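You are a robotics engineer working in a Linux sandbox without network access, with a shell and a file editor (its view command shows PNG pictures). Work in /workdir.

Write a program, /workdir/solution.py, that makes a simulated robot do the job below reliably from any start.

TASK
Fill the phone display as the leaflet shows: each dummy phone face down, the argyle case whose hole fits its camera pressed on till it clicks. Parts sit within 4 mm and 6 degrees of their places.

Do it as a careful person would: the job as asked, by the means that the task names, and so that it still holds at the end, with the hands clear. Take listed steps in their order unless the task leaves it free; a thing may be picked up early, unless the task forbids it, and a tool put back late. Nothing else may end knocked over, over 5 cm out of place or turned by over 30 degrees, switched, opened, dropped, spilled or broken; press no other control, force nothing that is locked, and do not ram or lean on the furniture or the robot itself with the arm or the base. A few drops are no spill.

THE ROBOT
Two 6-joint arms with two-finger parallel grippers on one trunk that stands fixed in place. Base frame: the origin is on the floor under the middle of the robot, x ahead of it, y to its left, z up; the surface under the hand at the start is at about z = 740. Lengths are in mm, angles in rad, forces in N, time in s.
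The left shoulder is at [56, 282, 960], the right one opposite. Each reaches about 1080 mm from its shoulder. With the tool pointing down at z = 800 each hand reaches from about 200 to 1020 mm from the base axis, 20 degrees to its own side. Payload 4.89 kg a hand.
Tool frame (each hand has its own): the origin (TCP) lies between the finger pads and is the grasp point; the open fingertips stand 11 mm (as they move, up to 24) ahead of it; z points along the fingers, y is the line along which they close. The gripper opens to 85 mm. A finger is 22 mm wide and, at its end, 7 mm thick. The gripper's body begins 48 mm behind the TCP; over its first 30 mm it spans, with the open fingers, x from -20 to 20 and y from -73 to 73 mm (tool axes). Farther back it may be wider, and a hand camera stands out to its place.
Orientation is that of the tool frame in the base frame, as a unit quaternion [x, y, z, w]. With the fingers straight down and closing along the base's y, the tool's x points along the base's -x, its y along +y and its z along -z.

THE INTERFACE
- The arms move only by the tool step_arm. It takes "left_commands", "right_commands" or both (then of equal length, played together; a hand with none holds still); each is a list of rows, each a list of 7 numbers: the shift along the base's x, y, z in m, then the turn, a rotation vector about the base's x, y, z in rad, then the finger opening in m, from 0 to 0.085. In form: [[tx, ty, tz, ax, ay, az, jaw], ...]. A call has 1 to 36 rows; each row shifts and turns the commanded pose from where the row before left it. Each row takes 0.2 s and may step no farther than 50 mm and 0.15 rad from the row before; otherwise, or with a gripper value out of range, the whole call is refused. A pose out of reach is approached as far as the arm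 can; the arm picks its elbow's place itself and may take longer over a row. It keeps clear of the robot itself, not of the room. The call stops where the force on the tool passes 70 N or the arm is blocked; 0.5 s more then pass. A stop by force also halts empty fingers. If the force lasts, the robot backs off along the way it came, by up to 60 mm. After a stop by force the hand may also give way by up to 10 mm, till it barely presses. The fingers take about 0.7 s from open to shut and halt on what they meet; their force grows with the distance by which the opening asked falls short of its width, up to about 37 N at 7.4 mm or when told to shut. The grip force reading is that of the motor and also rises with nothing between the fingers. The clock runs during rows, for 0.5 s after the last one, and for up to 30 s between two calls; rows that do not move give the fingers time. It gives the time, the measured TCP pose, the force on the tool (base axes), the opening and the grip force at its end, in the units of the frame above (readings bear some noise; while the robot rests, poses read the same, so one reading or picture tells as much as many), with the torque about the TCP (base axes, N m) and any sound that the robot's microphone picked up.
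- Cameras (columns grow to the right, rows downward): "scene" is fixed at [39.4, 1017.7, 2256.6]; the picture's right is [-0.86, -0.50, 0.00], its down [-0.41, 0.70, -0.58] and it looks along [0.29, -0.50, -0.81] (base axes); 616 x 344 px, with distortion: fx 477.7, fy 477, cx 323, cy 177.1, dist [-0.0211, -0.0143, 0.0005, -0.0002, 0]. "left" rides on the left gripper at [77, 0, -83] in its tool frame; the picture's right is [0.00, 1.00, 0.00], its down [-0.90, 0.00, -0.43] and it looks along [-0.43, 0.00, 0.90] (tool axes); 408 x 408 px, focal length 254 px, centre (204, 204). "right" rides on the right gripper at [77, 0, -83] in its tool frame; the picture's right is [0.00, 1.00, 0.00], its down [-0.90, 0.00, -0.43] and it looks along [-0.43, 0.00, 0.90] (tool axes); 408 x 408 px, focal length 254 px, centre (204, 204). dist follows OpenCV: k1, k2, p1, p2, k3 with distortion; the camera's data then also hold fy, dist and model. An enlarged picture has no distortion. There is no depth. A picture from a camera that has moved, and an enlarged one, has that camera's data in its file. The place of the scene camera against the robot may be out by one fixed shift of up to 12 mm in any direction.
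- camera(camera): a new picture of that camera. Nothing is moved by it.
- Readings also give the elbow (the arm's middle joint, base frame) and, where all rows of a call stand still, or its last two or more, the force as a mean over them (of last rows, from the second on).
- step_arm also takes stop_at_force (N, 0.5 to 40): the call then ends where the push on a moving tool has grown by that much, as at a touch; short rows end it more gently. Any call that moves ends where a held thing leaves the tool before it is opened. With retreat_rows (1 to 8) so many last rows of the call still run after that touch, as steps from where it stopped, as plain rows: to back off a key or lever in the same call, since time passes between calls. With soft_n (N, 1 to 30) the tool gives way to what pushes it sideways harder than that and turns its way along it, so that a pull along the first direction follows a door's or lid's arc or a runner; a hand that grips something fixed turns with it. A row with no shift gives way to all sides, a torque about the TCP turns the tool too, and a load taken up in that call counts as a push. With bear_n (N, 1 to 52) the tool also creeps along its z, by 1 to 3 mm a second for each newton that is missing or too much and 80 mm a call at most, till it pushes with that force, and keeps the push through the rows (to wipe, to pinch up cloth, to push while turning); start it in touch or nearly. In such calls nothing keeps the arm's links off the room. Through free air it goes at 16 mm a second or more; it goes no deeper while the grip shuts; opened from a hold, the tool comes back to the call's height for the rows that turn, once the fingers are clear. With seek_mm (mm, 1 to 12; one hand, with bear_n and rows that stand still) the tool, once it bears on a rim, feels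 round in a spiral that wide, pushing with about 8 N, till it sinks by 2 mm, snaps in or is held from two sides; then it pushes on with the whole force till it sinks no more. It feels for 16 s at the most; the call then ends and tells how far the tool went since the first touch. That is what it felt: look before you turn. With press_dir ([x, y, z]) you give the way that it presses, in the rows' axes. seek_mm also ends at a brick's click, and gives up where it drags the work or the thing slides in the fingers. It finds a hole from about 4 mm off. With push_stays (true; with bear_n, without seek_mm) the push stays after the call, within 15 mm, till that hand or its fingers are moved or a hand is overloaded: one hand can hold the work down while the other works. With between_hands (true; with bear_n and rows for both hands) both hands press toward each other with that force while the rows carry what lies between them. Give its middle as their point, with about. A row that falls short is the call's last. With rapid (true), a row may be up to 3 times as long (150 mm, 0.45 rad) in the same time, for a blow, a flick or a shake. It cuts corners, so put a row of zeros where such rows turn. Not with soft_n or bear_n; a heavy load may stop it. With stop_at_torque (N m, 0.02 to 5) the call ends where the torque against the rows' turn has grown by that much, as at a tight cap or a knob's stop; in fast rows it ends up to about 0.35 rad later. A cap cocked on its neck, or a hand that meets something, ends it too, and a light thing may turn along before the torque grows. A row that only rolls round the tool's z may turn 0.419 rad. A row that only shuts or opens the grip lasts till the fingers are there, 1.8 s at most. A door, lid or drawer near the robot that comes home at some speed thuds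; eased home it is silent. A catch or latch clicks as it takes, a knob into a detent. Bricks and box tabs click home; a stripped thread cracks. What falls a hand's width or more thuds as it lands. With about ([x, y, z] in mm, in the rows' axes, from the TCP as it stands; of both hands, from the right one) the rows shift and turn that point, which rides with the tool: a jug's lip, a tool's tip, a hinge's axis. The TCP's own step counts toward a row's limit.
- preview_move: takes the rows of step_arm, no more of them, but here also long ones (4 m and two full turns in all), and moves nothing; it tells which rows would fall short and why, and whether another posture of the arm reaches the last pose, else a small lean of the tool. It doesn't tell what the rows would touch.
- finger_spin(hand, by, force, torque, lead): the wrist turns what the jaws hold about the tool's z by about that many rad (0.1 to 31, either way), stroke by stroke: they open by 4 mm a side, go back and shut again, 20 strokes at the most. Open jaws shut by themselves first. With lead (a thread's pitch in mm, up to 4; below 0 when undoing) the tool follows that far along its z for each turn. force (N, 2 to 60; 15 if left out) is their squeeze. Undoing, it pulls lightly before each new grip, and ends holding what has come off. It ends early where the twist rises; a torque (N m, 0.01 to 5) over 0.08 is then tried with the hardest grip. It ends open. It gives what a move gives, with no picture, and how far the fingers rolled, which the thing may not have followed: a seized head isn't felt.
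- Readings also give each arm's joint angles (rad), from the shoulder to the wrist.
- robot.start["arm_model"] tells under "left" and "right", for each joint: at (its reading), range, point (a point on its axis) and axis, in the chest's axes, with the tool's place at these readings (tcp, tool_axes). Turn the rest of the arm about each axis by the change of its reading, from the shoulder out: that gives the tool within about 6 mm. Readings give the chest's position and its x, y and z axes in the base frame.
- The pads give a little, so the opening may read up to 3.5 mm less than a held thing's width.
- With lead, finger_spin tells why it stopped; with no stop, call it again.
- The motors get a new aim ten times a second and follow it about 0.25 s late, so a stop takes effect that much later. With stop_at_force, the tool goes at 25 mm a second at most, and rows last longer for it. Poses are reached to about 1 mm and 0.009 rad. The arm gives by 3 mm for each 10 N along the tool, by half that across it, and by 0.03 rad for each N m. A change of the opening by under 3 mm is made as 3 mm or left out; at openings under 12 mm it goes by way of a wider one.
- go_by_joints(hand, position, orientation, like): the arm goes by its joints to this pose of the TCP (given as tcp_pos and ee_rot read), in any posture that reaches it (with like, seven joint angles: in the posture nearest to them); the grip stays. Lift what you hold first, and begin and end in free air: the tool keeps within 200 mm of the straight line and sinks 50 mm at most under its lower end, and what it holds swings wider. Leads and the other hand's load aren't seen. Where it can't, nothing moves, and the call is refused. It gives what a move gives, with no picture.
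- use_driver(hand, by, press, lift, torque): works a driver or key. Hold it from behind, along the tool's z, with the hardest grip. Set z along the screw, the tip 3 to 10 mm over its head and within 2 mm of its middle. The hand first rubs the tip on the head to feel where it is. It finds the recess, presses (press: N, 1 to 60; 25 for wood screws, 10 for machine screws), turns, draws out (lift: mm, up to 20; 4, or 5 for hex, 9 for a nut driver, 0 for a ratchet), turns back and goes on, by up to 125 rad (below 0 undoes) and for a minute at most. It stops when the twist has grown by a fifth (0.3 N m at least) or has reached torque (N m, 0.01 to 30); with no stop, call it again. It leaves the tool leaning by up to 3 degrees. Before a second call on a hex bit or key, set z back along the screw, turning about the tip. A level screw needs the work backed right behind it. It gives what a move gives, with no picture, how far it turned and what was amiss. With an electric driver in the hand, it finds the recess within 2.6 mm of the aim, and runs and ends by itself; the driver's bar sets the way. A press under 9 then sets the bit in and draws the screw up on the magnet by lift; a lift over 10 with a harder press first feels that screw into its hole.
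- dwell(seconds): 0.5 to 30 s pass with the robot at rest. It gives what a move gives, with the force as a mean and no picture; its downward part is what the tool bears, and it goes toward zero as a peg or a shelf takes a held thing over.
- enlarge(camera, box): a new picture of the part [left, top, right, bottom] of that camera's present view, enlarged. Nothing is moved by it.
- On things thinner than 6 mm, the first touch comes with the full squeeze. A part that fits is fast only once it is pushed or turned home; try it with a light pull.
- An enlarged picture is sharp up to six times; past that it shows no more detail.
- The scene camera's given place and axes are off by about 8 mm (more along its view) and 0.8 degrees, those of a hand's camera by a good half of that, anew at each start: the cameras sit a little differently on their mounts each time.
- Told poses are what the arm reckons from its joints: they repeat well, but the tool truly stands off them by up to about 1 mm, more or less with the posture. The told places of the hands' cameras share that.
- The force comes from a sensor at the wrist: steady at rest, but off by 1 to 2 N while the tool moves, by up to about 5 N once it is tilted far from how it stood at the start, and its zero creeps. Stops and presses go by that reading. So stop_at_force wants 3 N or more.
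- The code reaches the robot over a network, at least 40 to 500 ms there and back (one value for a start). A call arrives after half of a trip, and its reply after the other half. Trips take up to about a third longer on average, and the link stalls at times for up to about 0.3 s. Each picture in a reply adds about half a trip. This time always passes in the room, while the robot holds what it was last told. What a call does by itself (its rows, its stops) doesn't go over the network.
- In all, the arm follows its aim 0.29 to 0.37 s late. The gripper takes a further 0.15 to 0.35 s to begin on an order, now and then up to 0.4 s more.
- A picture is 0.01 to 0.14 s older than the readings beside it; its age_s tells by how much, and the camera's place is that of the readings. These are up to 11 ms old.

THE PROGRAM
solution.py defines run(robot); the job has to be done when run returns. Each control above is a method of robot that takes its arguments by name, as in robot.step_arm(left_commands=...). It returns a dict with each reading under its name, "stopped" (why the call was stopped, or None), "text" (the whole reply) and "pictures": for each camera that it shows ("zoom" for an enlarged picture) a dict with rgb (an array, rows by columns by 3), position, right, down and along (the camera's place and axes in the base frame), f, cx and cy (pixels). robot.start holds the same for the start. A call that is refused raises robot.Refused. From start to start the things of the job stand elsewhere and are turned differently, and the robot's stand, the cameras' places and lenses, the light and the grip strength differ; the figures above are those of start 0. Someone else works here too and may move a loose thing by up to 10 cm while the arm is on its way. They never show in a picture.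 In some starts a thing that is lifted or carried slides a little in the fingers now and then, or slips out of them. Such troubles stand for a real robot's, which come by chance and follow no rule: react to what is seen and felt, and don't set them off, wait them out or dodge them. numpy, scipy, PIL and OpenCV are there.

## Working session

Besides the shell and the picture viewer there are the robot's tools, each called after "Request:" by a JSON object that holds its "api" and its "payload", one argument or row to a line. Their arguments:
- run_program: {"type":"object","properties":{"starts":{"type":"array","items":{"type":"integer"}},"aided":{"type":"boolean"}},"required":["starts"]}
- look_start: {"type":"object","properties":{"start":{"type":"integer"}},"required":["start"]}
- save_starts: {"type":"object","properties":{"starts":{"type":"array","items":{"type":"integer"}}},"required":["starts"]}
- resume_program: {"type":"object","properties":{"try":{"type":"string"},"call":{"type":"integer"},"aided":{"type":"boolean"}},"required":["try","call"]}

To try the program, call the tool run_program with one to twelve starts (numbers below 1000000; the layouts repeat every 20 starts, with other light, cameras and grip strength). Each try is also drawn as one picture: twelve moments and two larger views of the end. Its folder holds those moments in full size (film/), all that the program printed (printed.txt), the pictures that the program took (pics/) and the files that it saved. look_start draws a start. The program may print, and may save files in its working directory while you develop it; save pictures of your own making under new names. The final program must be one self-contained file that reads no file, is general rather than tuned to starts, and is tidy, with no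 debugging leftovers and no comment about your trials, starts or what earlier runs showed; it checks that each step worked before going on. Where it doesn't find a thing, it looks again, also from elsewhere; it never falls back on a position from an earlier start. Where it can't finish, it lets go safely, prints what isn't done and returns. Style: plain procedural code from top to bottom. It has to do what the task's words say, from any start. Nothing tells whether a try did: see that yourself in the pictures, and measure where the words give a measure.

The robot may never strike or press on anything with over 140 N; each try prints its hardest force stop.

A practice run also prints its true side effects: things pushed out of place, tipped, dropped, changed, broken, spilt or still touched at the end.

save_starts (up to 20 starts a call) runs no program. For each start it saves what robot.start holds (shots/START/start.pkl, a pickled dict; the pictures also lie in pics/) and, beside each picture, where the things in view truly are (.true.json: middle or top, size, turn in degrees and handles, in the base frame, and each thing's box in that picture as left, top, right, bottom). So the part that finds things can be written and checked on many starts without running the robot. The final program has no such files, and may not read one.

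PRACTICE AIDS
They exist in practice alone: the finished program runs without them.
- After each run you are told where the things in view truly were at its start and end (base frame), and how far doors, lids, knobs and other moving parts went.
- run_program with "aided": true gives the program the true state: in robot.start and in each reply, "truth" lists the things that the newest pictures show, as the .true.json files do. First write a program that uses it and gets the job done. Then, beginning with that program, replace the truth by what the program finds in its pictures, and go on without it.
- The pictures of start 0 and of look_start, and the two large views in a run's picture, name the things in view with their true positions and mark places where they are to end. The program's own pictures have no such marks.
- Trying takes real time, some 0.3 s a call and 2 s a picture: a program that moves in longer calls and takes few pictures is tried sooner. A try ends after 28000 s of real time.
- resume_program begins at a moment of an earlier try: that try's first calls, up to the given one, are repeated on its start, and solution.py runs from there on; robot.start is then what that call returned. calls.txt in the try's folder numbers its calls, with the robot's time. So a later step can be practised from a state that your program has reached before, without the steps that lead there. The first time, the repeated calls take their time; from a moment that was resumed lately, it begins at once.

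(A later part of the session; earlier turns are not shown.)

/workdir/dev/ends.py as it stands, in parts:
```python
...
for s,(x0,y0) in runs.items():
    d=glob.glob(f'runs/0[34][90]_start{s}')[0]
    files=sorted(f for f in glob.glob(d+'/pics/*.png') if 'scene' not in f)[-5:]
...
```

```bash
cd /workdir; sed -n 600,898p solution.py; python3 -m pyflakes solution.py 2>&1 | head; grep -nE "open\(|truth|pickle|import os|sleep" solution.py
```

```text
    for quarter, signs in enumerate([(1, 1), (-1, 1), (-1, -1), (1, -1)]):
        corner = np.multiply(signs, (half_x, half_y))
        side = corner * ((-2, 0) if quarter % 2 == 0 else (0, -2))
        count = round(np.linalg.norm(side) / spacing)
        cores += [corner] * 3 + [corner + side * (k + 0.5) / count for k in range(count)]
        angles += [90 * quarter + a for a in [15, 45, 75] + [90] * count]
    normals = np.stack([np.cos(np.radians(angles)), np.sin(np.radians(angles)), np.zeros(len(angles))], 1)
    return np.c_[cores, np.zeros(len(cores))] + radius * normals, normals


def mark(name, margin=0.0):
    """The rim of a phone's camera or a case's hole, grown by a margin."""
    x, y, half_x, half_y = MARKS[place_of(name)]
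    radius = (4.0 if half_x or half_y else 5.5) + (1.5 if name in CASES else 0.0)
    points, normals = rounded(half_x, half_y, radius + margin, 4.0)
    return points + [x, y, 13.5 if name in PHONES else 12.5], normals


def probes(view, name, pose, marked=True):
    """Where the part shows edges in this view: its outline, the rim of its top face, and its mark.

    Each row holds a point and its outward normal in the part's frame; how much a fall in brightness,
    a rise in brightness and a change of colour count there; and the side (0 to 3) or the mark (4).
    """
    length, width, radius, profile = shape(name)
    points, normals = rounded(length - radius, width - radius, radius, 4.5)
    sides = np.round(np.arctan2(normals[:, 1], normals[:, 0] * 1.01) / (np.pi / 2)) % 4
    rings = np.array([points - inset * normals + [0, 0, height] for inset, height in profile])
    eye = apply(inverse(pose), view["camera"][:3, 3])
    leans = ((rings - eye) * normals).sum(-1) / np.maximum(eye[2] - rings[..., 2], 1.0)
    outline = rings[leans.argmax(0), np.arange(len(points))]
    table = np.c_[outline, normals, np.ones((len(points), 3)), sides]
    if name in PHONES:
        wall = (leans.max(0) - leans[-1]) * view["f"] > 2.0
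        crease = np.c_[rings[-1], normals, np.tile([1, 0, 0], (len(points), 1)), sides]
        table[wall, 6] = 0.0
        table = np.vstack([table, crease[wall]])
    if name == "clear case":
        panel = points - CLEAR_PANEL[0] * normals + [0, 0, CLEAR_PANEL[1]]
        table = np.vstack([table, np.c_[panel, table[:, 3:]]])
    if marked:
        points, normals = mark(name)
        table = np.vstack([table, np.c_[points, normals, np.tile([1, 1, 1, 4], (len(points), 1))]])
    return table


def find_edges(view, pose, table, reach):
    """Look across each probe for the nearest strong edge, up to about reach mm away.

    Gives the probes' normals in the picture (pixels per mm), the edges' offsets (mm) and strengths
    (0 to 1), and which probes are in view.
    """
    points, normals, weights = table[:, :3], table[:, 3:6], table[:, 6:9]
    pixels = project(view, apply(pose, points))
    along = project(view, apply(pose, points + np.cross([0, 0, 1], normals))) - pixels
    outward = project(view, apply(pose, points + normals)) - pixels
    along /= np.linalg.norm(along, axis=1, keepdims=True) + 1e-9
    outward -= along * (outward * along).sum(1, keepdims=True)
    scale = np.linalg.norm(outward, axis=1, keepdims=True) + 1e-9
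    half = int(2 * reach * min(np.median(scale), 4.0)) + 4
    steps = np.arange(-half, half + 1) / 2
    lines = (pixels[:, None] + steps[:, None] * (outward / scale)[:, None]).astype(np.float32)
    seen = cv2.remap(view["free"], lines, None, cv2.INTER_NEAREST).all(1)
    profiles = sum(cv2.remap(view["smooth"], lines + np.float32(k * along[:, None]), None, cv2.INTER_LINEAR)
                   for k in (-2, -1, 0, 1, 2)) / 5
    profiles = profiles / (profiles.mean(1, keepdims=True) + 20.0) @ TONE_AXES
    change = profiles[:, 4:] - profiles[:, :-4]
    kinds = [np.minimum(change[..., 0], 0), np.maximum(change[..., 0], 0), np.linalg.norm(change[..., 1:], axis=-1)]
    change = np.linalg.norm(np.stack(kinds, -1) * weights[:, None], axis=-1)
    before, middle, after = change[:, :-2], change[:, 1:-1], change[:, 2:]
    peaks = middle * (middle > before) * (middle >= after) * seen[:, None]
    offsets = (steps[3:-3] + 0.25 * (before - after) / np.minimum(before - 2 * middle + after, -1e-6)) / scale
    best = (np.arange(len(points)), np.argmax(np.sqrt(peaks) / (1 + (offsets / reach) ** 2), 1))
    return outward, np.where(peaks[best] > 0, offsets[best], 0.0), peaks[best] / (peaks[best] + 0.15), seen


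def fit(views, name, start, spread, reaches=WIDE, marked=True):
    """Move the part onto the edges in these views; spread tells how far it may shift and turn."""
    step, stiffness = np.zeros(6), np.diag(1.0 / np.square(spread))
    for reach in reaches:
        pose = start @ nudge(step)
        trials = [start @ nudge(step + small) for small in 0.1 * np.eye(6)]
        slopes, offsets, weights = [], [], []
        for view in views:
            table = probes(view, name, pose, marked)
            outward, offset, strength, _ = find_edges(view, pose, table, reach)
            pixels = [project(view, apply(trial, table[:, :3])) for trial in [pose] + trials]
            squares = (outward ** 2).sum(1) + 1e-9
            slopes.append((((pixels[1:] - pixels[0]) * outward).sum(-1) / squares).T / 0.1)
            offsets.append(offset)
            weights.append(strength * squares)
        slopes, offsets, weights = np.vstack(slopes), np.concatenate(offsets), np.concatenate(weights)
        change = np.zeros(6)
        for tolerance in (reach, reach / 2, reach / 3, reach / 3):
            weighted = slopes.T * weights / (1 + ((slopes @ change - offsets) / tolerance) ** 2)
            change = np.linalg.solve(weighted @ slopes + stiffness, weighted @ offsets - stiffness @ step)
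        step += change
    return start @ nudge(step)


def edge_strengths(view, name, pose, slack):
    """How strong an edge each probe in view meets where this pose has it: for the four sides and the mark."""
    table = probes(view, name, pose)
    reach = slack * (0.3 + 0.7 * distance(view["camera"], pose) / view["f"])
    _, offsets, strengths, seen = find_edges(view, pose, table, reach)
    strengths = strengths / (1 + (offsets / reach) ** 4)
    groups = [strengths[seen & (table[:, 9] == group)] for group in range(5)]
    return [np.r_[group, np.zeros(max(0, 5 - len(group)))] for group in groups]


def agreement(views, name, pose):
    """A keen measure for comparing poses that differ by little."""
    return float(np.mean([group.mean() for view in views for group in edge_strengths(view, name, pose, 1.0)]))


def refine(views, name, start, spread):
    """The best of several fits from round this pose, lest an edge close by mislead one of them."""
    poses = [fit(views, name, start @ shift(x, y), spread, NARROW)
             for x, y in ((0, 0), (2.5, 0), (-2.5, 0), (0, 2.5), (0, -2.5))]
    return max(poses + [fit(views, name, start, spread)], key=lambda pose: agreement(views, name, pose))


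def clarity(view, name, pose):
    """How clearly the front, left, back and right show along most of their length (0 to about 1)."""
    allowance = 1.5 if name == "clear case" else 1.0
    return allowance * np.array([np.median(side) for side in edge_strengths(view, name, pose, 1.8)[:4]])


def support(view, name, pose):
    sides = clarity(view, name, pose)
    return float(np.sqrt(sides.min() * sides.prod() ** 0.25))


def outlined(view, name, pose):
    """Whether at least three sides show where a part is expected."""
    return np.sort(clarity(view, name, pose))[1] > 0.3


def face(pose):
    return grid(pose @ shift(z=12.0), 45, 20, 3.0)


def colour_miss(view, name, pose):
    """How far the colour within the outline is from this part's; about 1 is the limit of likeness."""
    values, seen = sample(view, "tones", face(pose))
    if seen.mean() < 0.3:
        return np.inf
    misses = []
    for wanted in np.array([TONES[name]] + CLEAR_TINTS * (name == "clear case")):
        allowed = np.r_[0.3 + 0.35 * abs(wanted[0]), [0.05 + 0.3 * np.linalg.norm(wanted[1:])] * 2]
        misses.append(np.linalg.norm((np.median(values[seen], 0) - wanted) / allowed))
    return float(min(misses))


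def mark_contrast(view, name, pose):
    """How much the camera or hole stands out at the place where this pose has it. Glints are left out."""
    zones = []
    for margins in ((-3.5, -2.7, -2.0), (-1.0, -0.5), (2.0, 2.7, 3.5)):
        values, seen = sample(view, "tones", apply(pose, [mark(name, margin)[0] for margin in margins]))
        if name in CASES:
            seen &= values[..., 0] < 0.2
        if seen.mean() < 0.3:
            return 0.0
        zones.append(np.median(values[seen], 0) * (0.5, 1, 1))
    return float(np.linalg.norm(zones[0] - zones[2]) + np.linalg.norm(zones[1] - zones[2]))


def orient(views, name, pose):
    """Turn the pose so that x points to the camera end."""
    turned = pose @ turn("z", 180)
    lead = sum(mark_contrast(view, name, pose) - mark_contrast(view, name, turned) for view in views)
    return pose if lead >= 0 else turned


def rectangles(view):
    """Level poses of everything in the view that has about the outline of a part."""
    step, z = 2.0, TABLE_Z + MAT_THICKNESS
    middle = unproject(view, view["centre"] - [0, 40], z)
    half = 0.95 * np.linalg.norm(middle - view["camera"][:3, 3])
    found = []
    for yaw in range(0, 180, 5):
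        points = grid(level(*middle[:2], z + 9.0, yaw), half, half, step)
        image, seen = sample(view, "tones", points)
        score = cv2.blur(np.float32(seen), (29, 57)) > 0.9
        for axis, offset, length in ((0, 28, 15), (1, 14, 39)):
            change = np.roll(image, 1, axis) - np.roll(image, -1, axis)
            kernel = (lambda n: (n, 1)) if axis == 0 else (lambda n: (1, n))
            change = np.linalg.norm(cv2.blur(change, kernel(7)), axis=-1)
            change = cv2.dilate(change / (change + 0.15), np.ones(kernel(3)))
            change = np.exp(cv2.blur(np.log(change + 0.02), kernel(length)))
            score = score * np.roll(change, offset, axis) * np.roll(change, -offset, axis)
        score = cv2.GaussianBlur(score, (0, 0), 1.0) ** 0.25
        for row, column in np.argwhere((score > 0.35) & (score == cv2.dilate(score, np.ones((9, 9))))):
            found.append((score[row, column], *points[row, column, :2], yaw))
    found, poses = np.reshape(sorted(found, reverse=True), (-1, 4)), []
    while len(found):
        poses.append(level(*found[0, 1:3], z, found[0, 3]))
        found = found[np.linalg.norm(found[:, 1:3] - found[0, 1:3], axis=1) > 20.0]
    return poses


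def likeness(view, name, pose):
    """How well outline, colour and mark agree that this part lies at this pose (0 to about 1)."""
    contrast = mark_contrast(view, name, pose)
    colour = np.exp(-colour_miss(view, name, pose) ** 2 / 2)
    return float(support(view, name, pose) * colour * contrast / (contrast + 0.05))


def plain_to_see(views, name, pose):
    """Whether two views show the part whole. As a glossy side may mirror the ground, one will do if all outline it."""
    whole = sum(likeness(view, name, pose) > 0.8 * LIKE_ENOUGH for view in views)
    return whole >= (1 if all(outlined(view, name, pose) for view in views) else 2)


def ground(job, pose):
    """The height of the display, the mat or the table under the middle of this pose."""
    for top, half in ((job["display"], PLATE_HALF), (job["mat"], MAT_HALF)):
        if outside(top, half, pose[:3, 3]) < 0:
            return top[2, 3]
    return job["mat"][2, 3] - MAT_THICKNESS


def at_height(view, pose, z):
    """The level pose at this height whose top shows at the same place in the view."""
    x, y, _ = unproject(view, project(view, apply(pose, [0, 0, 12.0])), z + 12.0)
    return level(x, y, z, heading(pose))


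def failures(job, name, pose):
    """How often the part was gone for in vain at about this place."""
    return sum(other == name and distance(pose, place) < 15.0 for other, place in job["tried"])


def recognise(job, views, sought):
    """The pose of each part that shows in these views: where it was, or anywhere if it is sought.

    The leaflet behind the mat shows pictures of the parts, so nothing is looked for there.
    """
    guesses = []
    for view in views:
        outlines = [at_height(view, pose, ground(job, pose)) for pose in rectangles(view)
                    if (inverse(job["mat"]) @ pose)[0, 3] < MAT_HALF[0] + 15.0]
        starts = [(name, pose, reaches) for name, pose in job["parts"].items() for reaches in (NARROW, WIDE)]
        for name, start, reaches in starts + list(itertools.product(sought, outlines, [WIDE])):
            if colour_miss(view, name, start) < 1.3:
                pose = orient([view], name, fit([view], name, start, LYING, reaches, marked=False))
                if pose[2, 3] > ground(job, pose) - 8.0:
                    guesses.append((likeness(view, name, pose), name, pose))
    found = {}
    for quality, name, pose in sorted(guesses, key=lambda guess: -guess[0] * 0.75 ** failures(job, *guess[1:])):
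        taken = sum((outside(other, shape(name)[:2], face(pose)) < 0).mean() for other in found.values())
        if quality > LIKE_ENOUGH and name not in found and taken < 0.3:
            found[name] = pose
    return found


def note_parts(job, views):
    """Note where the loose parts lie. One that was last seen outside these views is left as it was."""
    hidden = [name for name, pose in job["parts"].items()
              if all(sample(view, "tones", face(pose))[1].mean() < 0.8 for view in views)]
    sought = [name for name in PHONES + CASES if name not in job["done"] and name not in hidden]
    found = {name: pose for name, pose in recognise(job, views, sought).items() if name in sought}
    job["parts"].update(found)
    return found


def survey(job, x, height):
    """Look over the whole table, along a line this far from the display."""
    stops = [(apply(job["display"], [x, y * SIDE[hand], 0]), hand) for hand in HANDS for y in (400, 130)]
    return note_parts(job, [look_at(job, target, height, hand) for target, hand in stops
                            if lookout(job, target, height, HANDS)])


def search(job, name):
    """Find a part that is not where it was thought to be: first round that place, then everywhere."""
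    last = job["parts"].pop(name, None)
    if last is not None:
        for offset, height in (((0, 0, 0), 300.0), ((-50, 70, 0), 250.0), ((-50, -70, 0), 250.0)):
            target = last[:3, 3] + offset
            if lookout(job, target, height, HANDS) and name in note_parts(job, [look_at(job, target, height)]):
                return
    for x, height in ((-140, 380), (-30, 330), (-190, 280)):
        if name in survey(job, x, height):
            return
    raise Trouble(f"the {name} was not found")


def locate(job, views, name, guess):
    """The exact pose from several views: flat on the mat, table or display, or leaning on something."""
    x, y, _ = apply(guess, [0, 0, 12.0])
    mat_z = job["mat"][2, 3]
    starts = [(level(x, y, mat_z + step, heading(guess)), FLAT, 1.06)
              for step in (0.0, -MAT_THICKNESS, PLATE_THICKNESS)] + [(guess, LYING, 1.0)]
    for height, lean in itertools.product((10, 20, 30), ((8, 0), (-8, 0), (0, 7), (0, -7))):
        starts.append((level(x, y, mat_z + height, heading(guess)) @ turn("xy", lean) @ shift(z=-12.0), LYING, 1.0))
    poses = [fit(views, name, start, spread) for start, spread, _ in starts]
    scores = [agreement(views, name, pose) * favour for pose, (_, _, favour) in zip(poses, starts)]
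    best = int(np.argmax(scores))
    return refine(views, name, poses[best], starts[best][1])
python3.13: No module named pyflakes
```

View /workdir/dev/ends_v4.png

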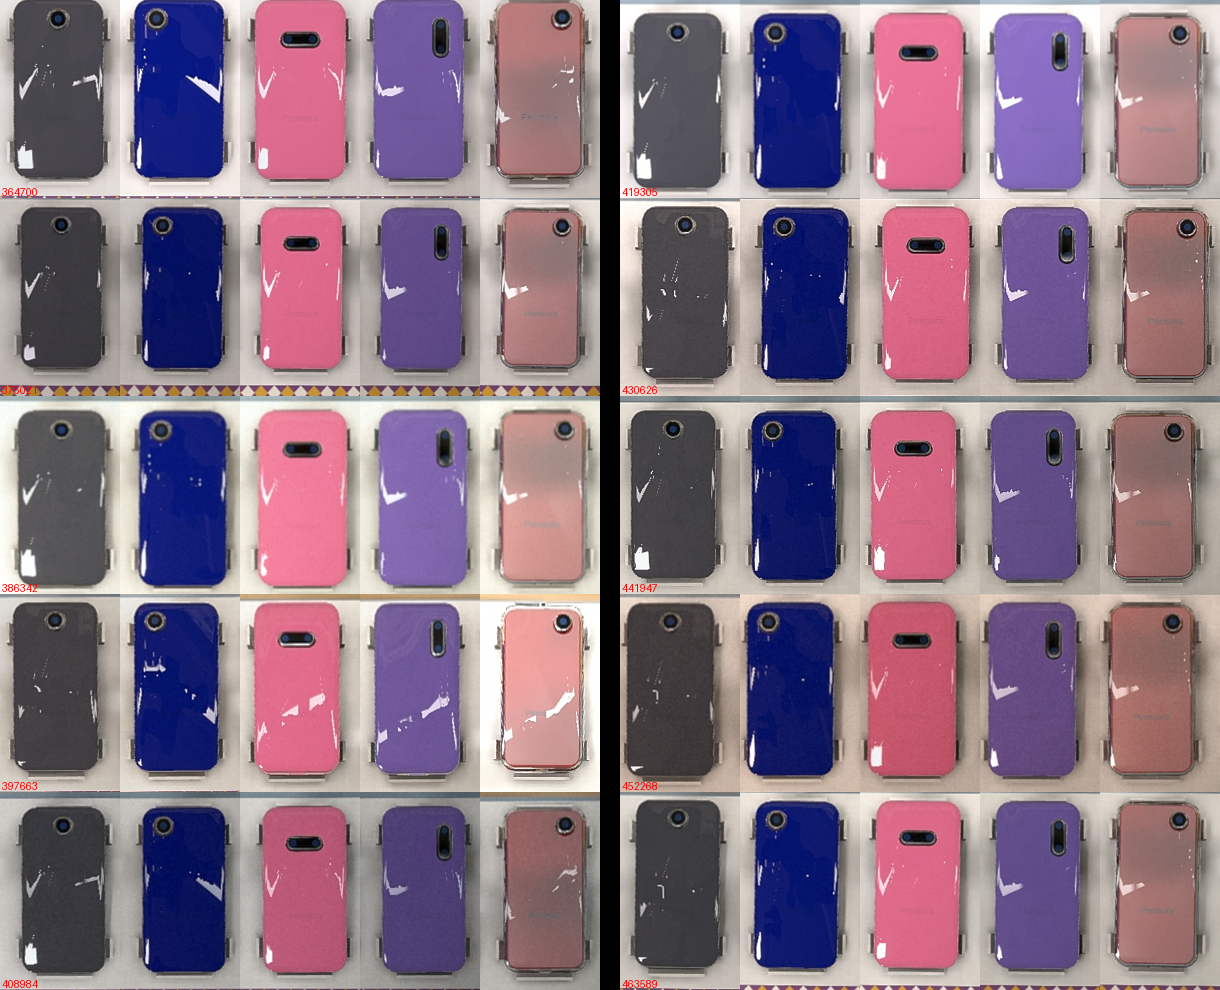

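Request:
{"api": "run_program", "payload": {
  "starts": [474910,485231,496552,507873,518194]
}}

```text
start 474910: the program ran to its end; ended at 649 s after 411 calls; force stops 0; side effects: none; picture: runs/041_start474910/film.png
truly, at the start (base frame, mm): white dummy phone middle [353.0, 97.0, 755.0], turned -87.0 degrees; gold dummy phone middle [319.0, 400.0, 755.0], turned 169.0 degrees; black dummy phone middle [353.0, 11.0, 755.0], turned -92.0 degrees; green dummy phone middle [353.0, 269.0, 755.0], turned -93.0 degrees; red dummy phone middle [353.0, 183.0, 755.0], turned -89.0 degrees; small grey argyle case middle [353.0, -253.0, 754.0], turned -87.0 degrees; small blue argyle case middle [377.0, -473.0, 754.0], turned 121.0 degrees; small pink argyle case middle [353.0, -81.0, 754.0], turned -92.0 degrees; small purple argyle case middle [353.0, -339.0, 754.0], turned -91.0 degrees; small clear argyle case middle [353.0, -167.0, 754.0], turned -88.0 degrees; phone display middle [523.0, -35.0, 755.0], turned -90.0 degrees; leaflet middle [789.0, -23.0, 873.0], turned -93.0 degrees; phone work mat middle [445.0, -35.0, 744.0], turned -90.0 degrees; purple t-shirt middle [768.0, -618.0, 784.0], its own corners (two of the hem, then the upper outer ends) [[862.0, -610.0, 743.0], [758.0, -637.0, 742.0], [849.0, -489.0, 752.0], [837.0, -677.0, 741.0]], the middle of its top edge [658.0, -586.0, 744.0], 12% lying open
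truly, at the end (base frame, mm): white dummy phone middle [531.0, 135.0, 764.0], turned -90.0 degrees; gold dummy phone middle [531.0, 50.0, 764.0], turned -90.0 degrees; black dummy phone middle [530.0, -35.0, 764.0], turned -90.0 degrees; green dummy phone middle [530.0, -120.0, 764.0], turned -90.0 degrees; red dummy phone middle [531.0, -205.0, 764.0], turned -89.0 degrees; small grey argyle case middle [531.0, 135.0, 764.0], turned -90.0 degrees; small blue argyle case middle [531.0, 50.0, 764.0], turned -90.0 degrees; small pink argyle case middle [530.0, -35.0, 764.0], turned -90.0 degrees; small purple argyle case middle [530.0, -120.0, 764.0], turned -90.0 degrees; small clear argyle case middle [531.0, -205.0, 764.0], turned -90.0 degrees
The display is filled.

start 485231: the program ran to its end; ended at 659 s after 420 calls; force stops 0; side effects: none; picture: runs/041_start485231/film.png
truly, at the start (base frame, mm): white dummy phone middle [403.0, 297.0, 755.0], turned -87.0 degrees; gold dummy phone middle [386.0, 644.0, 752.0], turned 8.0 degrees; black dummy phone middle [403.0, 211.0, 755.0], turned -92.0 degrees; green dummy phone middle [403.0, 469.0, 755.0], turned -93.0 degrees; red dummy phone middle [403.0, 383.0, 755.0], turned -89.0 degrees; small grey argyle case middle [403.0, -53.0, 754.0], turned -87.0 degrees; small blue argyle case middle [352.0, -269.0, 752.0], turned -105.0 degrees; small pink argyle case middle [403.0, 119.0, 754.0], turned -92.0 degrees; small purple argyle case middle [403.0, -139.0, 754.0], turned -91.0 degrees; small clear argyle case middle [403.0, 33.0, 754.0], turned -88.0 degrees; phone display middle [573.0, 165.0, 755.0], turned -90.0 degrees; phone work mat middle [495.0, 165.0, 744.0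], turned -90.0 degrees; leaflet middle [790.0, 165.0, 873.0], turned -90.0 degrees; blue polishing cloth middle [759.0, 674.0, 758.0], its own corners [[699.0, 747.0, 749.0], [737.0, 665.0, 741.0], [746.0, 619.0, 744.0], [812.0, 754.0, 741.0]], 26% lying open; purple t-shirt middle [818.0, -418.0, 784.0], its own corners (two of the hem, then the upper outer ends) [[912.0, -410.0, 743.0], [808.0, -437.0, 742.0], [899.0, -289.0, 752.0], [887.0, -477.0, 741.0]], the middle of its top edge [708.0, -386.0, 744.0], 12% lying open
truly, at the end (base frame, mm): gold dummy phone middle [580.0, 250.0, 764.0], turned -90.0 degrees; black dummy phone middle [580.0, 165.0, 764.0], turned -90.0 degrees; green dummy phone middle [580.0, 80.0, 764.0], turned -90.0 degrees; red dummy phone middle [581.0, -5.0, 764.0], turned -89.0 degrees; small grey argyle case middle [580.0, 334.0, 764.0], turned -90.0 degrees; small blue argyle case middle [580.0, 250.0, 764.0], turned -90.0 degrees; small pink argyle case middle [580.0, 165.0, 764.0], turned -90.0 degrees; small purple argyle case middle [580.0, 80.0, 764.0], turned -90.0 degrees; small clear argyle case middle [581.0, -5.0, 764.0], turned -90.0 degrees
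The display is filled.

start 496552: the program ran to its end; ended at 617 s after 416 calls; force stops 0; side effects: none; picture: runs/041_start496552/film.png
truly, at the start (base frame, mm): white dummy phone middle [353.0, 147.0, 755.0], turned -87.0 degrees; gold dummy phone middle [362.0, 427.0, 755.0], turned 173.0 degrees; black dummy phone middle [353.0, 61.0, 755.0], turned -92.0 degrees; green dummy phone middle [353.0, 319.0, 755.0], turned -93.0 degrees; red dummy phone middle [353.0, 233.0, 755.0], turned -89.0 degrees; small grey argyle case middle [352.0, -232.0, 754.0], turned -176.0 degrees; small blue argyle case middle [357.0, -447.0, 751.0], turned 84.0 degrees; small pink argyle case middle [321.0, -19.0, 754.0], turned 80.0 degrees; small purple argyle case middle [337.0, -336.0, 754.0], turned -88.0 degrees; small clear argyle case middle [353.0, -117.0, 754.0], turned -88.0 degrees; leaflet middle [740.0, 15.0, 873.0], turned -90.0 degrees; phone display middle [523.0, 15.0, 755.0], turned -90.0 degrees; phone work mat middle [445.0, 15.0, 744.0], turned -90.0 degrees; purple t-shirt middle [769.0, -567.0, 784.0], its own corners (two of the hem, then the upper outer ends) [[862.0, -559.0, 743.0], [758.0, -586.0, 742.0], [849.0, -439.0, 752.0], [837.0, -627.0, 741.0]], the middle of its top edge [658.0, -535.0, 744.0], 12% lying open
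truly, at the end (base frame, mm): white dummy phone middle [530.0, 186.0, 764.0], turned -90.0 degrees; gold dummy phone middle [530.0, 101.0, 764.0], turned -90.0 degrees; black dummy phone middle [530.0, 16.0, 764.0], turned -90.0 degrees; green dummy phone middle [530.0, -69.0, 764.0], turned -90.0 degrees; red dummy phone middle [531.0, -154.0, 764.0], turned -90.0 degrees; small grey argyle case middle [530.0, 186.0, 764.0], turned -90.0 degrees; small blue argyle case middle [530.0, 101.0, 764.0], turned -90.0 degrees; small pink argyle case middle [530.0, 16.0, 764.0], turned -90.0 degrees; small purple argyle case middle [530.0, -69.0, 764.0], turned -90.0 degrees; small clear argyle case middle [531.0, -154.0, 764.0], turned -90.0 degrees
The display is filled.

start 507873: the program ran to its end; ended at 851 s after 485 calls; force stops 0; side effects: none; picture: runs/041_start507873/film.png
truly, at the start (base frame, mm): white dummy phone middle [303.0, 297.0, 755.0], turned -87.0 degrees; gold dummy phone middle [332.0, 610.0, 754.0], turned -3.0 degrees; black dummy phone middle [303.0, 211.0, 755.0], turned -92.0 degrees; green dummy phone middle [303.0, 469.0, 755.0], turned -93.0 degrees; red dummy phone middle [328.0, 373.0, 755.0], turned -88.0 degrees; small grey argyle case middle [303.0, -53.0, 754.0], turned -87.0 degrees; small blue argyle case middle [242.0, -284.0, 752.0], turned -87.0 degrees; small pink argyle case middle [303.0, 119.0, 754.0], turned -92.0 degrees; small purple argyle case middle [303.0, -139.0, 754.0], turned -91.0 degrees; small clear argyle case middle [303.0, 33.0, 754.0], turned -88.0 degrees; leaflet middle [690.0, 165.0, 873.0], turned -90.0 degrees; phone display middle [473.0, 165.0, 755.0], turned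 -90.0 degrees; blue polishing cloth middle [659.0, 674.0, 758.0], its own corners [[599.0, 747.0, 749.0], [637.0, 665.0, 741.0], [646.0, 619.0, 744.0], [712.0, 754.0, 741.0]], 26% lying open; phone work mat middle [395.0, 165.0, 744.0], turned -90.0 degrees
truly, at the end (base frame, mm): black dummy phone middle [480.0, 165.0, 764.0], turned -90.0 degrees; green dummy phone middle [480.0, 79.0, 764.0], turned -90.0 degrees; red dummy phone middle [480.0, -6.0, 764.0], turned -90.0 degrees; small grey argyle case middle [480.0, 335.0, 764.0], turned -89.0 degrees; small blue argyle case middle [480.0, 250.0, 764.0], turned -90.0 degrees; small pink argyle case middle [480.0, 165.0, 764.0], turned -90.0 degrees; small purple argyle case middle [480.0, 79.0, 764.0], turned -90.0 degrees; small clear argyle case middle [480.0, -6.0, 764.0], turned -90.0 degrees
white phone: it does not lie as it did
purple case: the right arm was stopped: stopped in row 2 (right hand): the held thing left the tool; the commanded pose is now the measured one
purple case: the left arm was stopped: stopped in row 13 (left hand): the held thing left the tool; the commanded pose is now the measured one
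The display is filled.

start 518194: the program ran to its end; ended at 594 s after 415 calls; force stops 0; side effects: none; picture: runs/041_start518194/film.png
truly, at the start (base frame, mm): white dummy phone middle [403.0, 147.0, 755.0], turned -87.0 degrees; gold dummy phone middle [402.0, 491.0, 752.0], turned -15.0 degrees; black dummy phone middle [403.0, 61.0, 755.0], turned -92.0 degrees; green dummy phone middle [403.0, 319.0, 755.0], turned -93.0 degrees; red dummy phone middle [403.0, 233.0, 755.0], turned -89.0 degrees; small grey argyle case middle [403.0, -203.0, 754.0], turned -87.0 degrees; small blue argyle case middle [431.0, -405.0, 754.0], turned 28.0 degrees; small pink argyle case middle [403.0, -31.0, 754.0], turned -92.0 degrees; small purple argyle case middle [403.0, -289.0, 754.0], turned -91.0 degrees; small clear argyle case middle [403.0, -117.0, 754.0], turned -88.0 degrees; phone display middle [573.0, 15.0, 755.0], turned -90.0 degrees; phone work mat middle [495.0, 15.0, 744.0], turned -90.0 degrees; leaflet middle [790.0, 15.0, 873.0], turned -90.0 degrees; purple t-shirt middle [818.0, -568.0, 784.0], its own corners (two of the hem, then the upper outer ends) [[912.0, -560.0, 743.0], [808.0, -587.0, 742.0], [899.0, -439.0, 752.0], [887.0, -627.0, 741.0]], the middle of its top edge [708.0, -536.0, 744.0], 12% lying open
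truly, at the end (base frame, mm): white dummy phone middle [580.0, 186.0, 764.0], turned -90.0 degrees; gold dummy phone middle [580.0, 100.0, 764.0], turned -90.0 degrees; black dummy phone middle [580.0, 16.0, 764.0], turned -90.0 degrees; green dummy phone middle [580.0, -70.0, 764.0], turned -90.0 degrees; red dummy phone middle [580.0, -155.0, 764.0], turned -90.0 degrees; small grey argyle case middle [580.0, 186.0, 764.0], turned -90.0 degrees; small blue argyle case middle [580.0, 100.0, 764.0], turned -90.0 degrees; small pink argyle case middle [580.0, 16.0, 764.0], turned -90.0 degrees; small purple argyle case middle [580.0, -70.0, 764.0], turned -90.0 degrees; small clear argyle case middle [580.0, -155.0, 764.0], turned -90.0 degrees
The display is filled.
```

Request:
{"api": "run_program", "payload": {
  "starts": [529515,530836,541157,552478,563799]
}}

```text
start 529515: the program ran to its end; ended at 646 s after 436 calls; force stops 0; side effects: none; picture: runs/042_start529515/film.png
truly, at the start (base frame, mm): white dummy phone middle [453.0, 297.0, 755.0], turned -87.0 degrees; gold dummy phone middle [513.0, 622.0, 753.0], turned 136.0 degrees; black dummy phone middle [453.0, 211.0, 755.0], turned -92.0 degrees; green dummy phone middle [453.0, 469.0, 755.0], turned -93.0 degrees; red dummy phone middle [468.0, 388.0, 755.0], turned -97.0 degrees; small grey argyle case middle [453.0, -53.0, 754.0], turned -87.0 degrees; small blue argyle case middle [432.0, -256.0, 754.0], turned -34.0 degrees; small pink argyle case middle [453.0, 119.0, 754.0], turned -92.0 degrees; small purple argyle case middle [453.0, -139.0, 754.0], turned -91.0 degrees; small clear argyle case middle [453.0, 33.0, 754.0], turned -88.0 degrees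; phone work mat middle [545.0, 165.0, 744.0], turned -90.0 degrees; phone display middle [623.0, 165.0, 755.0], turned -90.0 degrees
truly, at the end (base frame, mm): black dummy phone middle [630.0, 165.0, 764.0], turned -90.0 degrees; green dummy phone middle [630.0, 80.0, 764.0], turned -90.0 degrees; red dummy phone middle [630.0, -5.0, 764.0], turned -89.0 degrees; small grey argyle case middle [631.0, 335.0, 764.0], turned -90.0 degrees; small blue argyle case middle [630.0, 251.0, 764.0], turned -90.0 degrees; small pink argyle case middle [630.0, 165.0, 764.0], turned -90.0 degrees; small purple argyle case middle [630.0, 80.0, 764.0], turned -90.0 degrees; small clear argyle case middle [630.0, -5.0, 764.0], turned -89.0 degrees
The display is filled.

start 530836: the program ran to its end; ended at 602 s after 412 calls; force stops 0; side effects: none; picture: runs/042_start530836/film.png
truly, at the start (base frame, mm): white dummy phone middle [603.0, 247.0, 755.0], turned -87.0 degrees; gold dummy phone middle [571.0, 560.0, 754.0], turned -10.0 degrees; black dummy phone middle [603.0, 161.0, 755.0], turned -92.0 degrees; green dummy phone middle [603.0, 419.0, 755.0], turned -93.0 degrees; red dummy phone middle [569.0, 337.0, 755.0], turned -76.0 degrees; small grey argyle case middle [603.0, -103.0, 754.0], turned -87.0 degrees; small blue argyle case middle [580.0, -318.0, 754.0], turned 12.0 degrees; small pink argyle case middle [603.0, 69.0, 754.0], turned -92.0 degrees; small purple argyle case middle [603.0, -189.0, 754.0], turned -91.0 degrees; small clear argyle case middle [603.0, -17.0, 754.0], turned -88.0 degrees; phone work mat middle [695.0, 115.0, 744.0], turned -90.0 degrees; phone display middle [773.0, 115.0, 755.0], turned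 -90.0 degrees
truly, at the end (base frame, mm): black dummy phone middle [780.0, 115.0, 764.0], turned -90.0 degrees; green dummy phone middle [780.0, 30.0, 764.0], turned -90.0 degrees; red dummy phone middle [780.0, -55.0, 764.0], turned -90.0 degrees; small grey argyle case middle [781.0, 286.0, 764.0], turned -90.0 degrees; small blue argyle case middle [780.0, 200.0, 764.0], turned -90.0 degrees; small pink argyle case middle [780.0, 115.0, 764.0], turned -90.0 degrees; small purple argyle case middle [780.0, 30.0, 764.0], turned -90.0 degrees; small clear argyle case middle [780.0, -55.0, 764.0], turned -90.0 degrees
The display is filled.

start 541157: the program ran to its end; ended at 702 s after 443 calls; force stops 0; side effects: none; picture: runs/042_start541157/film.png
truly, at the start (base frame, mm): white dummy phone middle [703.0, 247.0, 755.0], turned -87.0 degrees; gold dummy phone middle [686.0, 534.0, 755.0], turned 162.0 degrees; black dummy phone middle [703.0, 161.0, 755.0], turned -92.0 degrees; green dummy phone middle [703.0, 419.0, 755.0], turned -93.0 degrees; red dummy phone middle [703.0, 333.0, 755.0], turned -89.0 degrees; small grey argyle case middle [703.0, -103.0, 754.0], turned -87.0 degrees; small blue argyle case middle [655.0, -352.0, 752.0], turned -13.0 degrees; small pink argyle case middle [703.0, 69.0, 754.0], turned -92.0 degrees; small purple argyle case middle [714.0, -200.0, 754.0], turned -75.0 degrees; small clear argyle case middle [703.0, -17.0, 754.0], turned -88.0 degrees; phone work mat middle [795.0, 115.0, 744.0], turned -90.0 degrees
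truly, at the end (base frame, mm): gold dummy phone middle [880.0, 200.0, 764.0], turned -90.0 degrees; black dummy phone middle [880.0, 116.0, 764.0], turned -90.0 degrees; green dummy phone middle [880.0, 30.0, 764.0], turned -90.0 degrees; red dummy phone middle [880.0, -55.0, 764.0], turned -90.0 degrees; small grey argyle case middle [880.0, 285.0, 764.0], turned -90.0 degrees; small blue argyle case middle [880.0, 200.0, 764.0], turned -90.0 degrees; small pink argyle case middle [880.0, 116.0, 764.0], turned -90.0 degrees; small purple argyle case middle [880.0, 30.0, 764.0], turned -90.0 degrees; small clear argyle case middle [880.0, -55.0, 764.0], turned -90.0 degrees
The display is filled.

start 552478: the program ran to its end; ended at 699 s after 416 calls; force stops 0; side effects: none; picture: runs/042_start552478/film.png
truly, at the start (base frame, mm): white dummy phone middle [303.0, 247.0, 755.0], turned -87.0 degrees; gold dummy phone middle [339.0, 561.0, 754.0], turned 105.0 degrees; black dummy phone middle [303.0, 161.0, 755.0], turned -92.0 degrees; green dummy phone middle [303.0, 419.0, 755.0], turned -93.0 degrees; red dummy phone middle [303.0, 333.0, 755.0], turned -89.0 degrees; small grey argyle case middle [303.0, -103.0, 754.0], turned -87.0 degrees; small blue argyle case middle [300.0, -315.0, 754.0], turned 81.0 degrees; small pink argyle case middle [303.0, 69.0, 754.0], turned -92.0 degrees; small purple argyle case middle [303.0, -189.0, 754.0], turned -91.0 degrees; small clear argyle case middle [303.0, -17.0, 754.0], turned -88.0 degrees; blue polishing cloth middle [659.0, 624.0, 758.0], its own corners [[599.0, 697.0, 749.0], [637.0, 615.0, 741.0], [646.0, 569.0, 744.0], [712.0, 704.0, 741.0]], 26% lying open;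 leaflet middle [690.0, 115.0, 873.0], turned -90.0 degrees; phone display middle [473.0, 115.0, 755.0], turned -90.0 degrees; purple t-shirt middle [718.0, -468.0, 784.0], its own corners (two of the hem, then the upper outer ends) [[812.0, -460.0, 743.0], [708.0, -487.0, 742.0], [799.0, -339.0, 752.0], [787.0, -527.0, 741.0]], the middle of its top edge [608.0, -436.0, 744.0], 12% lying open; phone work mat middle [395.0, 115.0, 744.0], turned -90.0 degrees
truly, at the end (base frame, mm): black dummy phone middle [480.0, 115.0, 764.0], turned -90.0 degrees; green dummy phone middle [480.0, 30.0, 764.0], turned -90.0 degrees; red dummy phone middle [480.0, -54.0, 764.0], turned -90.0 degrees; small grey argyle case middle [480.0, 285.0, 764.0], turned -90.0 degrees; small blue argyle case middle [480.0, 201.0, 764.0], turned -90.0 degrees; small pink argyle case middle [480.0, 115.0, 764.0], turned -90.0 degrees; small purple argyle case middle [480.0, 30.0, 764.0], turned -90.0 degrees; small clear argyle case middle [480.0, -54.0, 764.0], turned -90.0 degrees
The display is filled.

start 563799: the program ran to its end; ended at 639 s after 419 calls; force stops 0; side effects: none; picture: runs/042_start563799/film.png
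truly, at the start (base frame, mm): white dummy phone middle [603.0, 247.0, 755.0], turned -87.0 degrees; gold dummy phone middle [594.0, 619.0, 747.0], turned -54.0 degrees; black dummy phone middle [603.0, 161.0, 755.0], turned -92.0 degrees; green dummy phone middle [603.0, 419.0, 755.0], turned -93.0 degrees; red dummy phone middle [603.0, 333.0, 755.0], turned -89.0 degrees; small grey argyle case middle [603.0, -103.0, 754.0], turned -87.0 degrees; small blue argyle case middle [569.0, -316.0, 754.0], turned -6.0 degrees; small pink argyle case middle [603.0, 69.0, 754.0], turned -92.0 degrees; small purple argyle case middle [692.0, -254.0, 754.0], turned -66.0 degrees; small clear argyle case middle [603.0, -17.0, 754.0], turned -88.0 degrees; phone work mat middle [695.0, 115.0, 744.0], turned -90.0 degrees; phone display middle [773.0, 115.0, 755.0], turned -90.0 degrees
truly, at the end (base frame, mm): black dummy phone middle [780.0, 115.0, 764.0], turned -90.0 degrees; green dummy phone middle [780.0, 30.0, 764.0], turned -90.0 degrees; red dummy phone middle [780.0, -55.0, 764.0], turned -90.0 degrees; small grey argyle case middle [780.0, 285.0, 764.0], turned -90.0 degrees; small blue argyle case middle [780.0, 201.0, 764.0], turned -90.0 degrees; small pink argyle case middle [780.0, 115.0, 764.0], turned -90.0 degrees; small purple argyle case middle [780.0, 30.0, 764.0], turned -90.0 degrees; small clear argyle case middle [780.0, -55.0, 764.0], turned -90.0 degrees
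The display is filled.
```

```bash
cd /workdir; python3 - <<'E'
s=open('dev/ends.py').read()
import re
s=re.sub(r"runs = \{.*?\}", "runs = {474910:(530,-35),485231:(580,165),496552:(530,15),507873:(480,165),518194:(580,15),529515:(630,165),530836:(780,115),541157:(880,115),552478:(480,115),563799:(780,115)}", s, flags=re.S)
s=s.replace("runs/0[34][90]_start","runs/04[12]_start").replace("ends_v4.png","ends_v4b.png")
exec(s)
E
for d in runs/039_* runs/04[012]_*; do cmp -s solution.py $d/solution.py && echo -n "same "; done; echo
echo slips: $(cat runs/039_*/printed.txt runs/04[012]_*/printed.txt | grep -c "held thing left") in $(grep -l "held thing left" runs/039_*/printed.txt runs/04[012]_*/printed.txt | wc -l)
echo moved: $(cat runs/039_*/printed.txt runs/04[012]_*/printed.txt | grep -c "does not lie as it did")
cat runs/039_*/printed.txt runs/04[012]_*/printed.txt | cut -c1-60 | sort | uniq -c
```

```text
same same same same same same same same same same same same same same same same same same same same 
slips: 6 in 3
moved: 5
     20 The display is filled.
      1 black phone: it does not lie as it did
      1 gold phone: the left arm was stopped: stopped in row 6 (left
      1 gold phone: the left arm was stopped: stopped in row 7 (left
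      1 green phone: it does not lie as it did
      1 green phone: the left arm was stopped: stopped in row 9 (lef
      1 grey case: it does not lie as it did
      1 pink case: it does not lie as it did
      1 purple case: the left arm was stopped: stopped in row 13 (le
      1 purple case: the right arm was stopped: stopped in row 2 (ri
      1 purple case: the right arm was stopped: stopped in row 7 (ri
      1 white phone: it does not lie as it did
```

View /workdir/dev/ends_v4b.png

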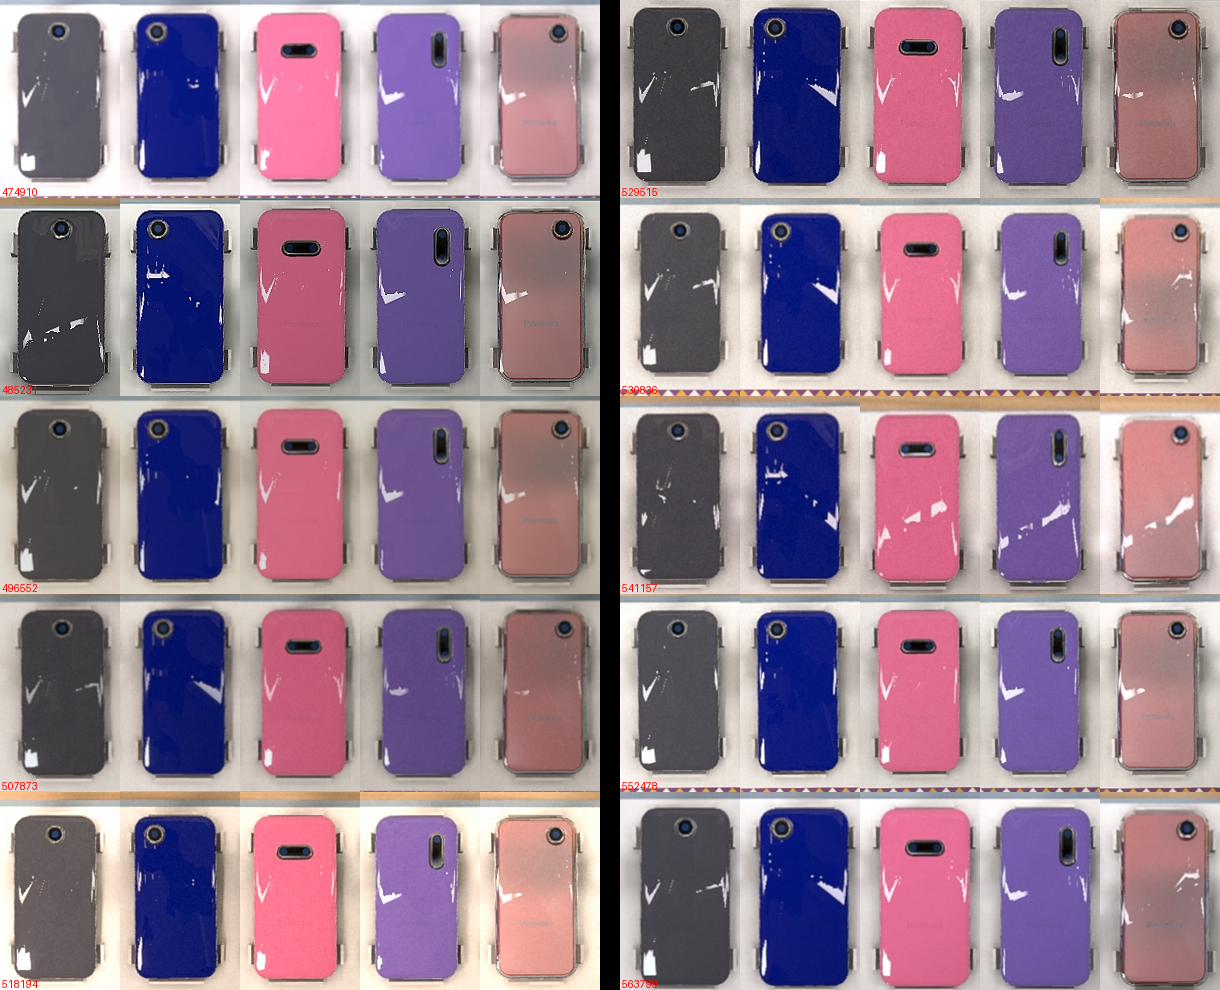

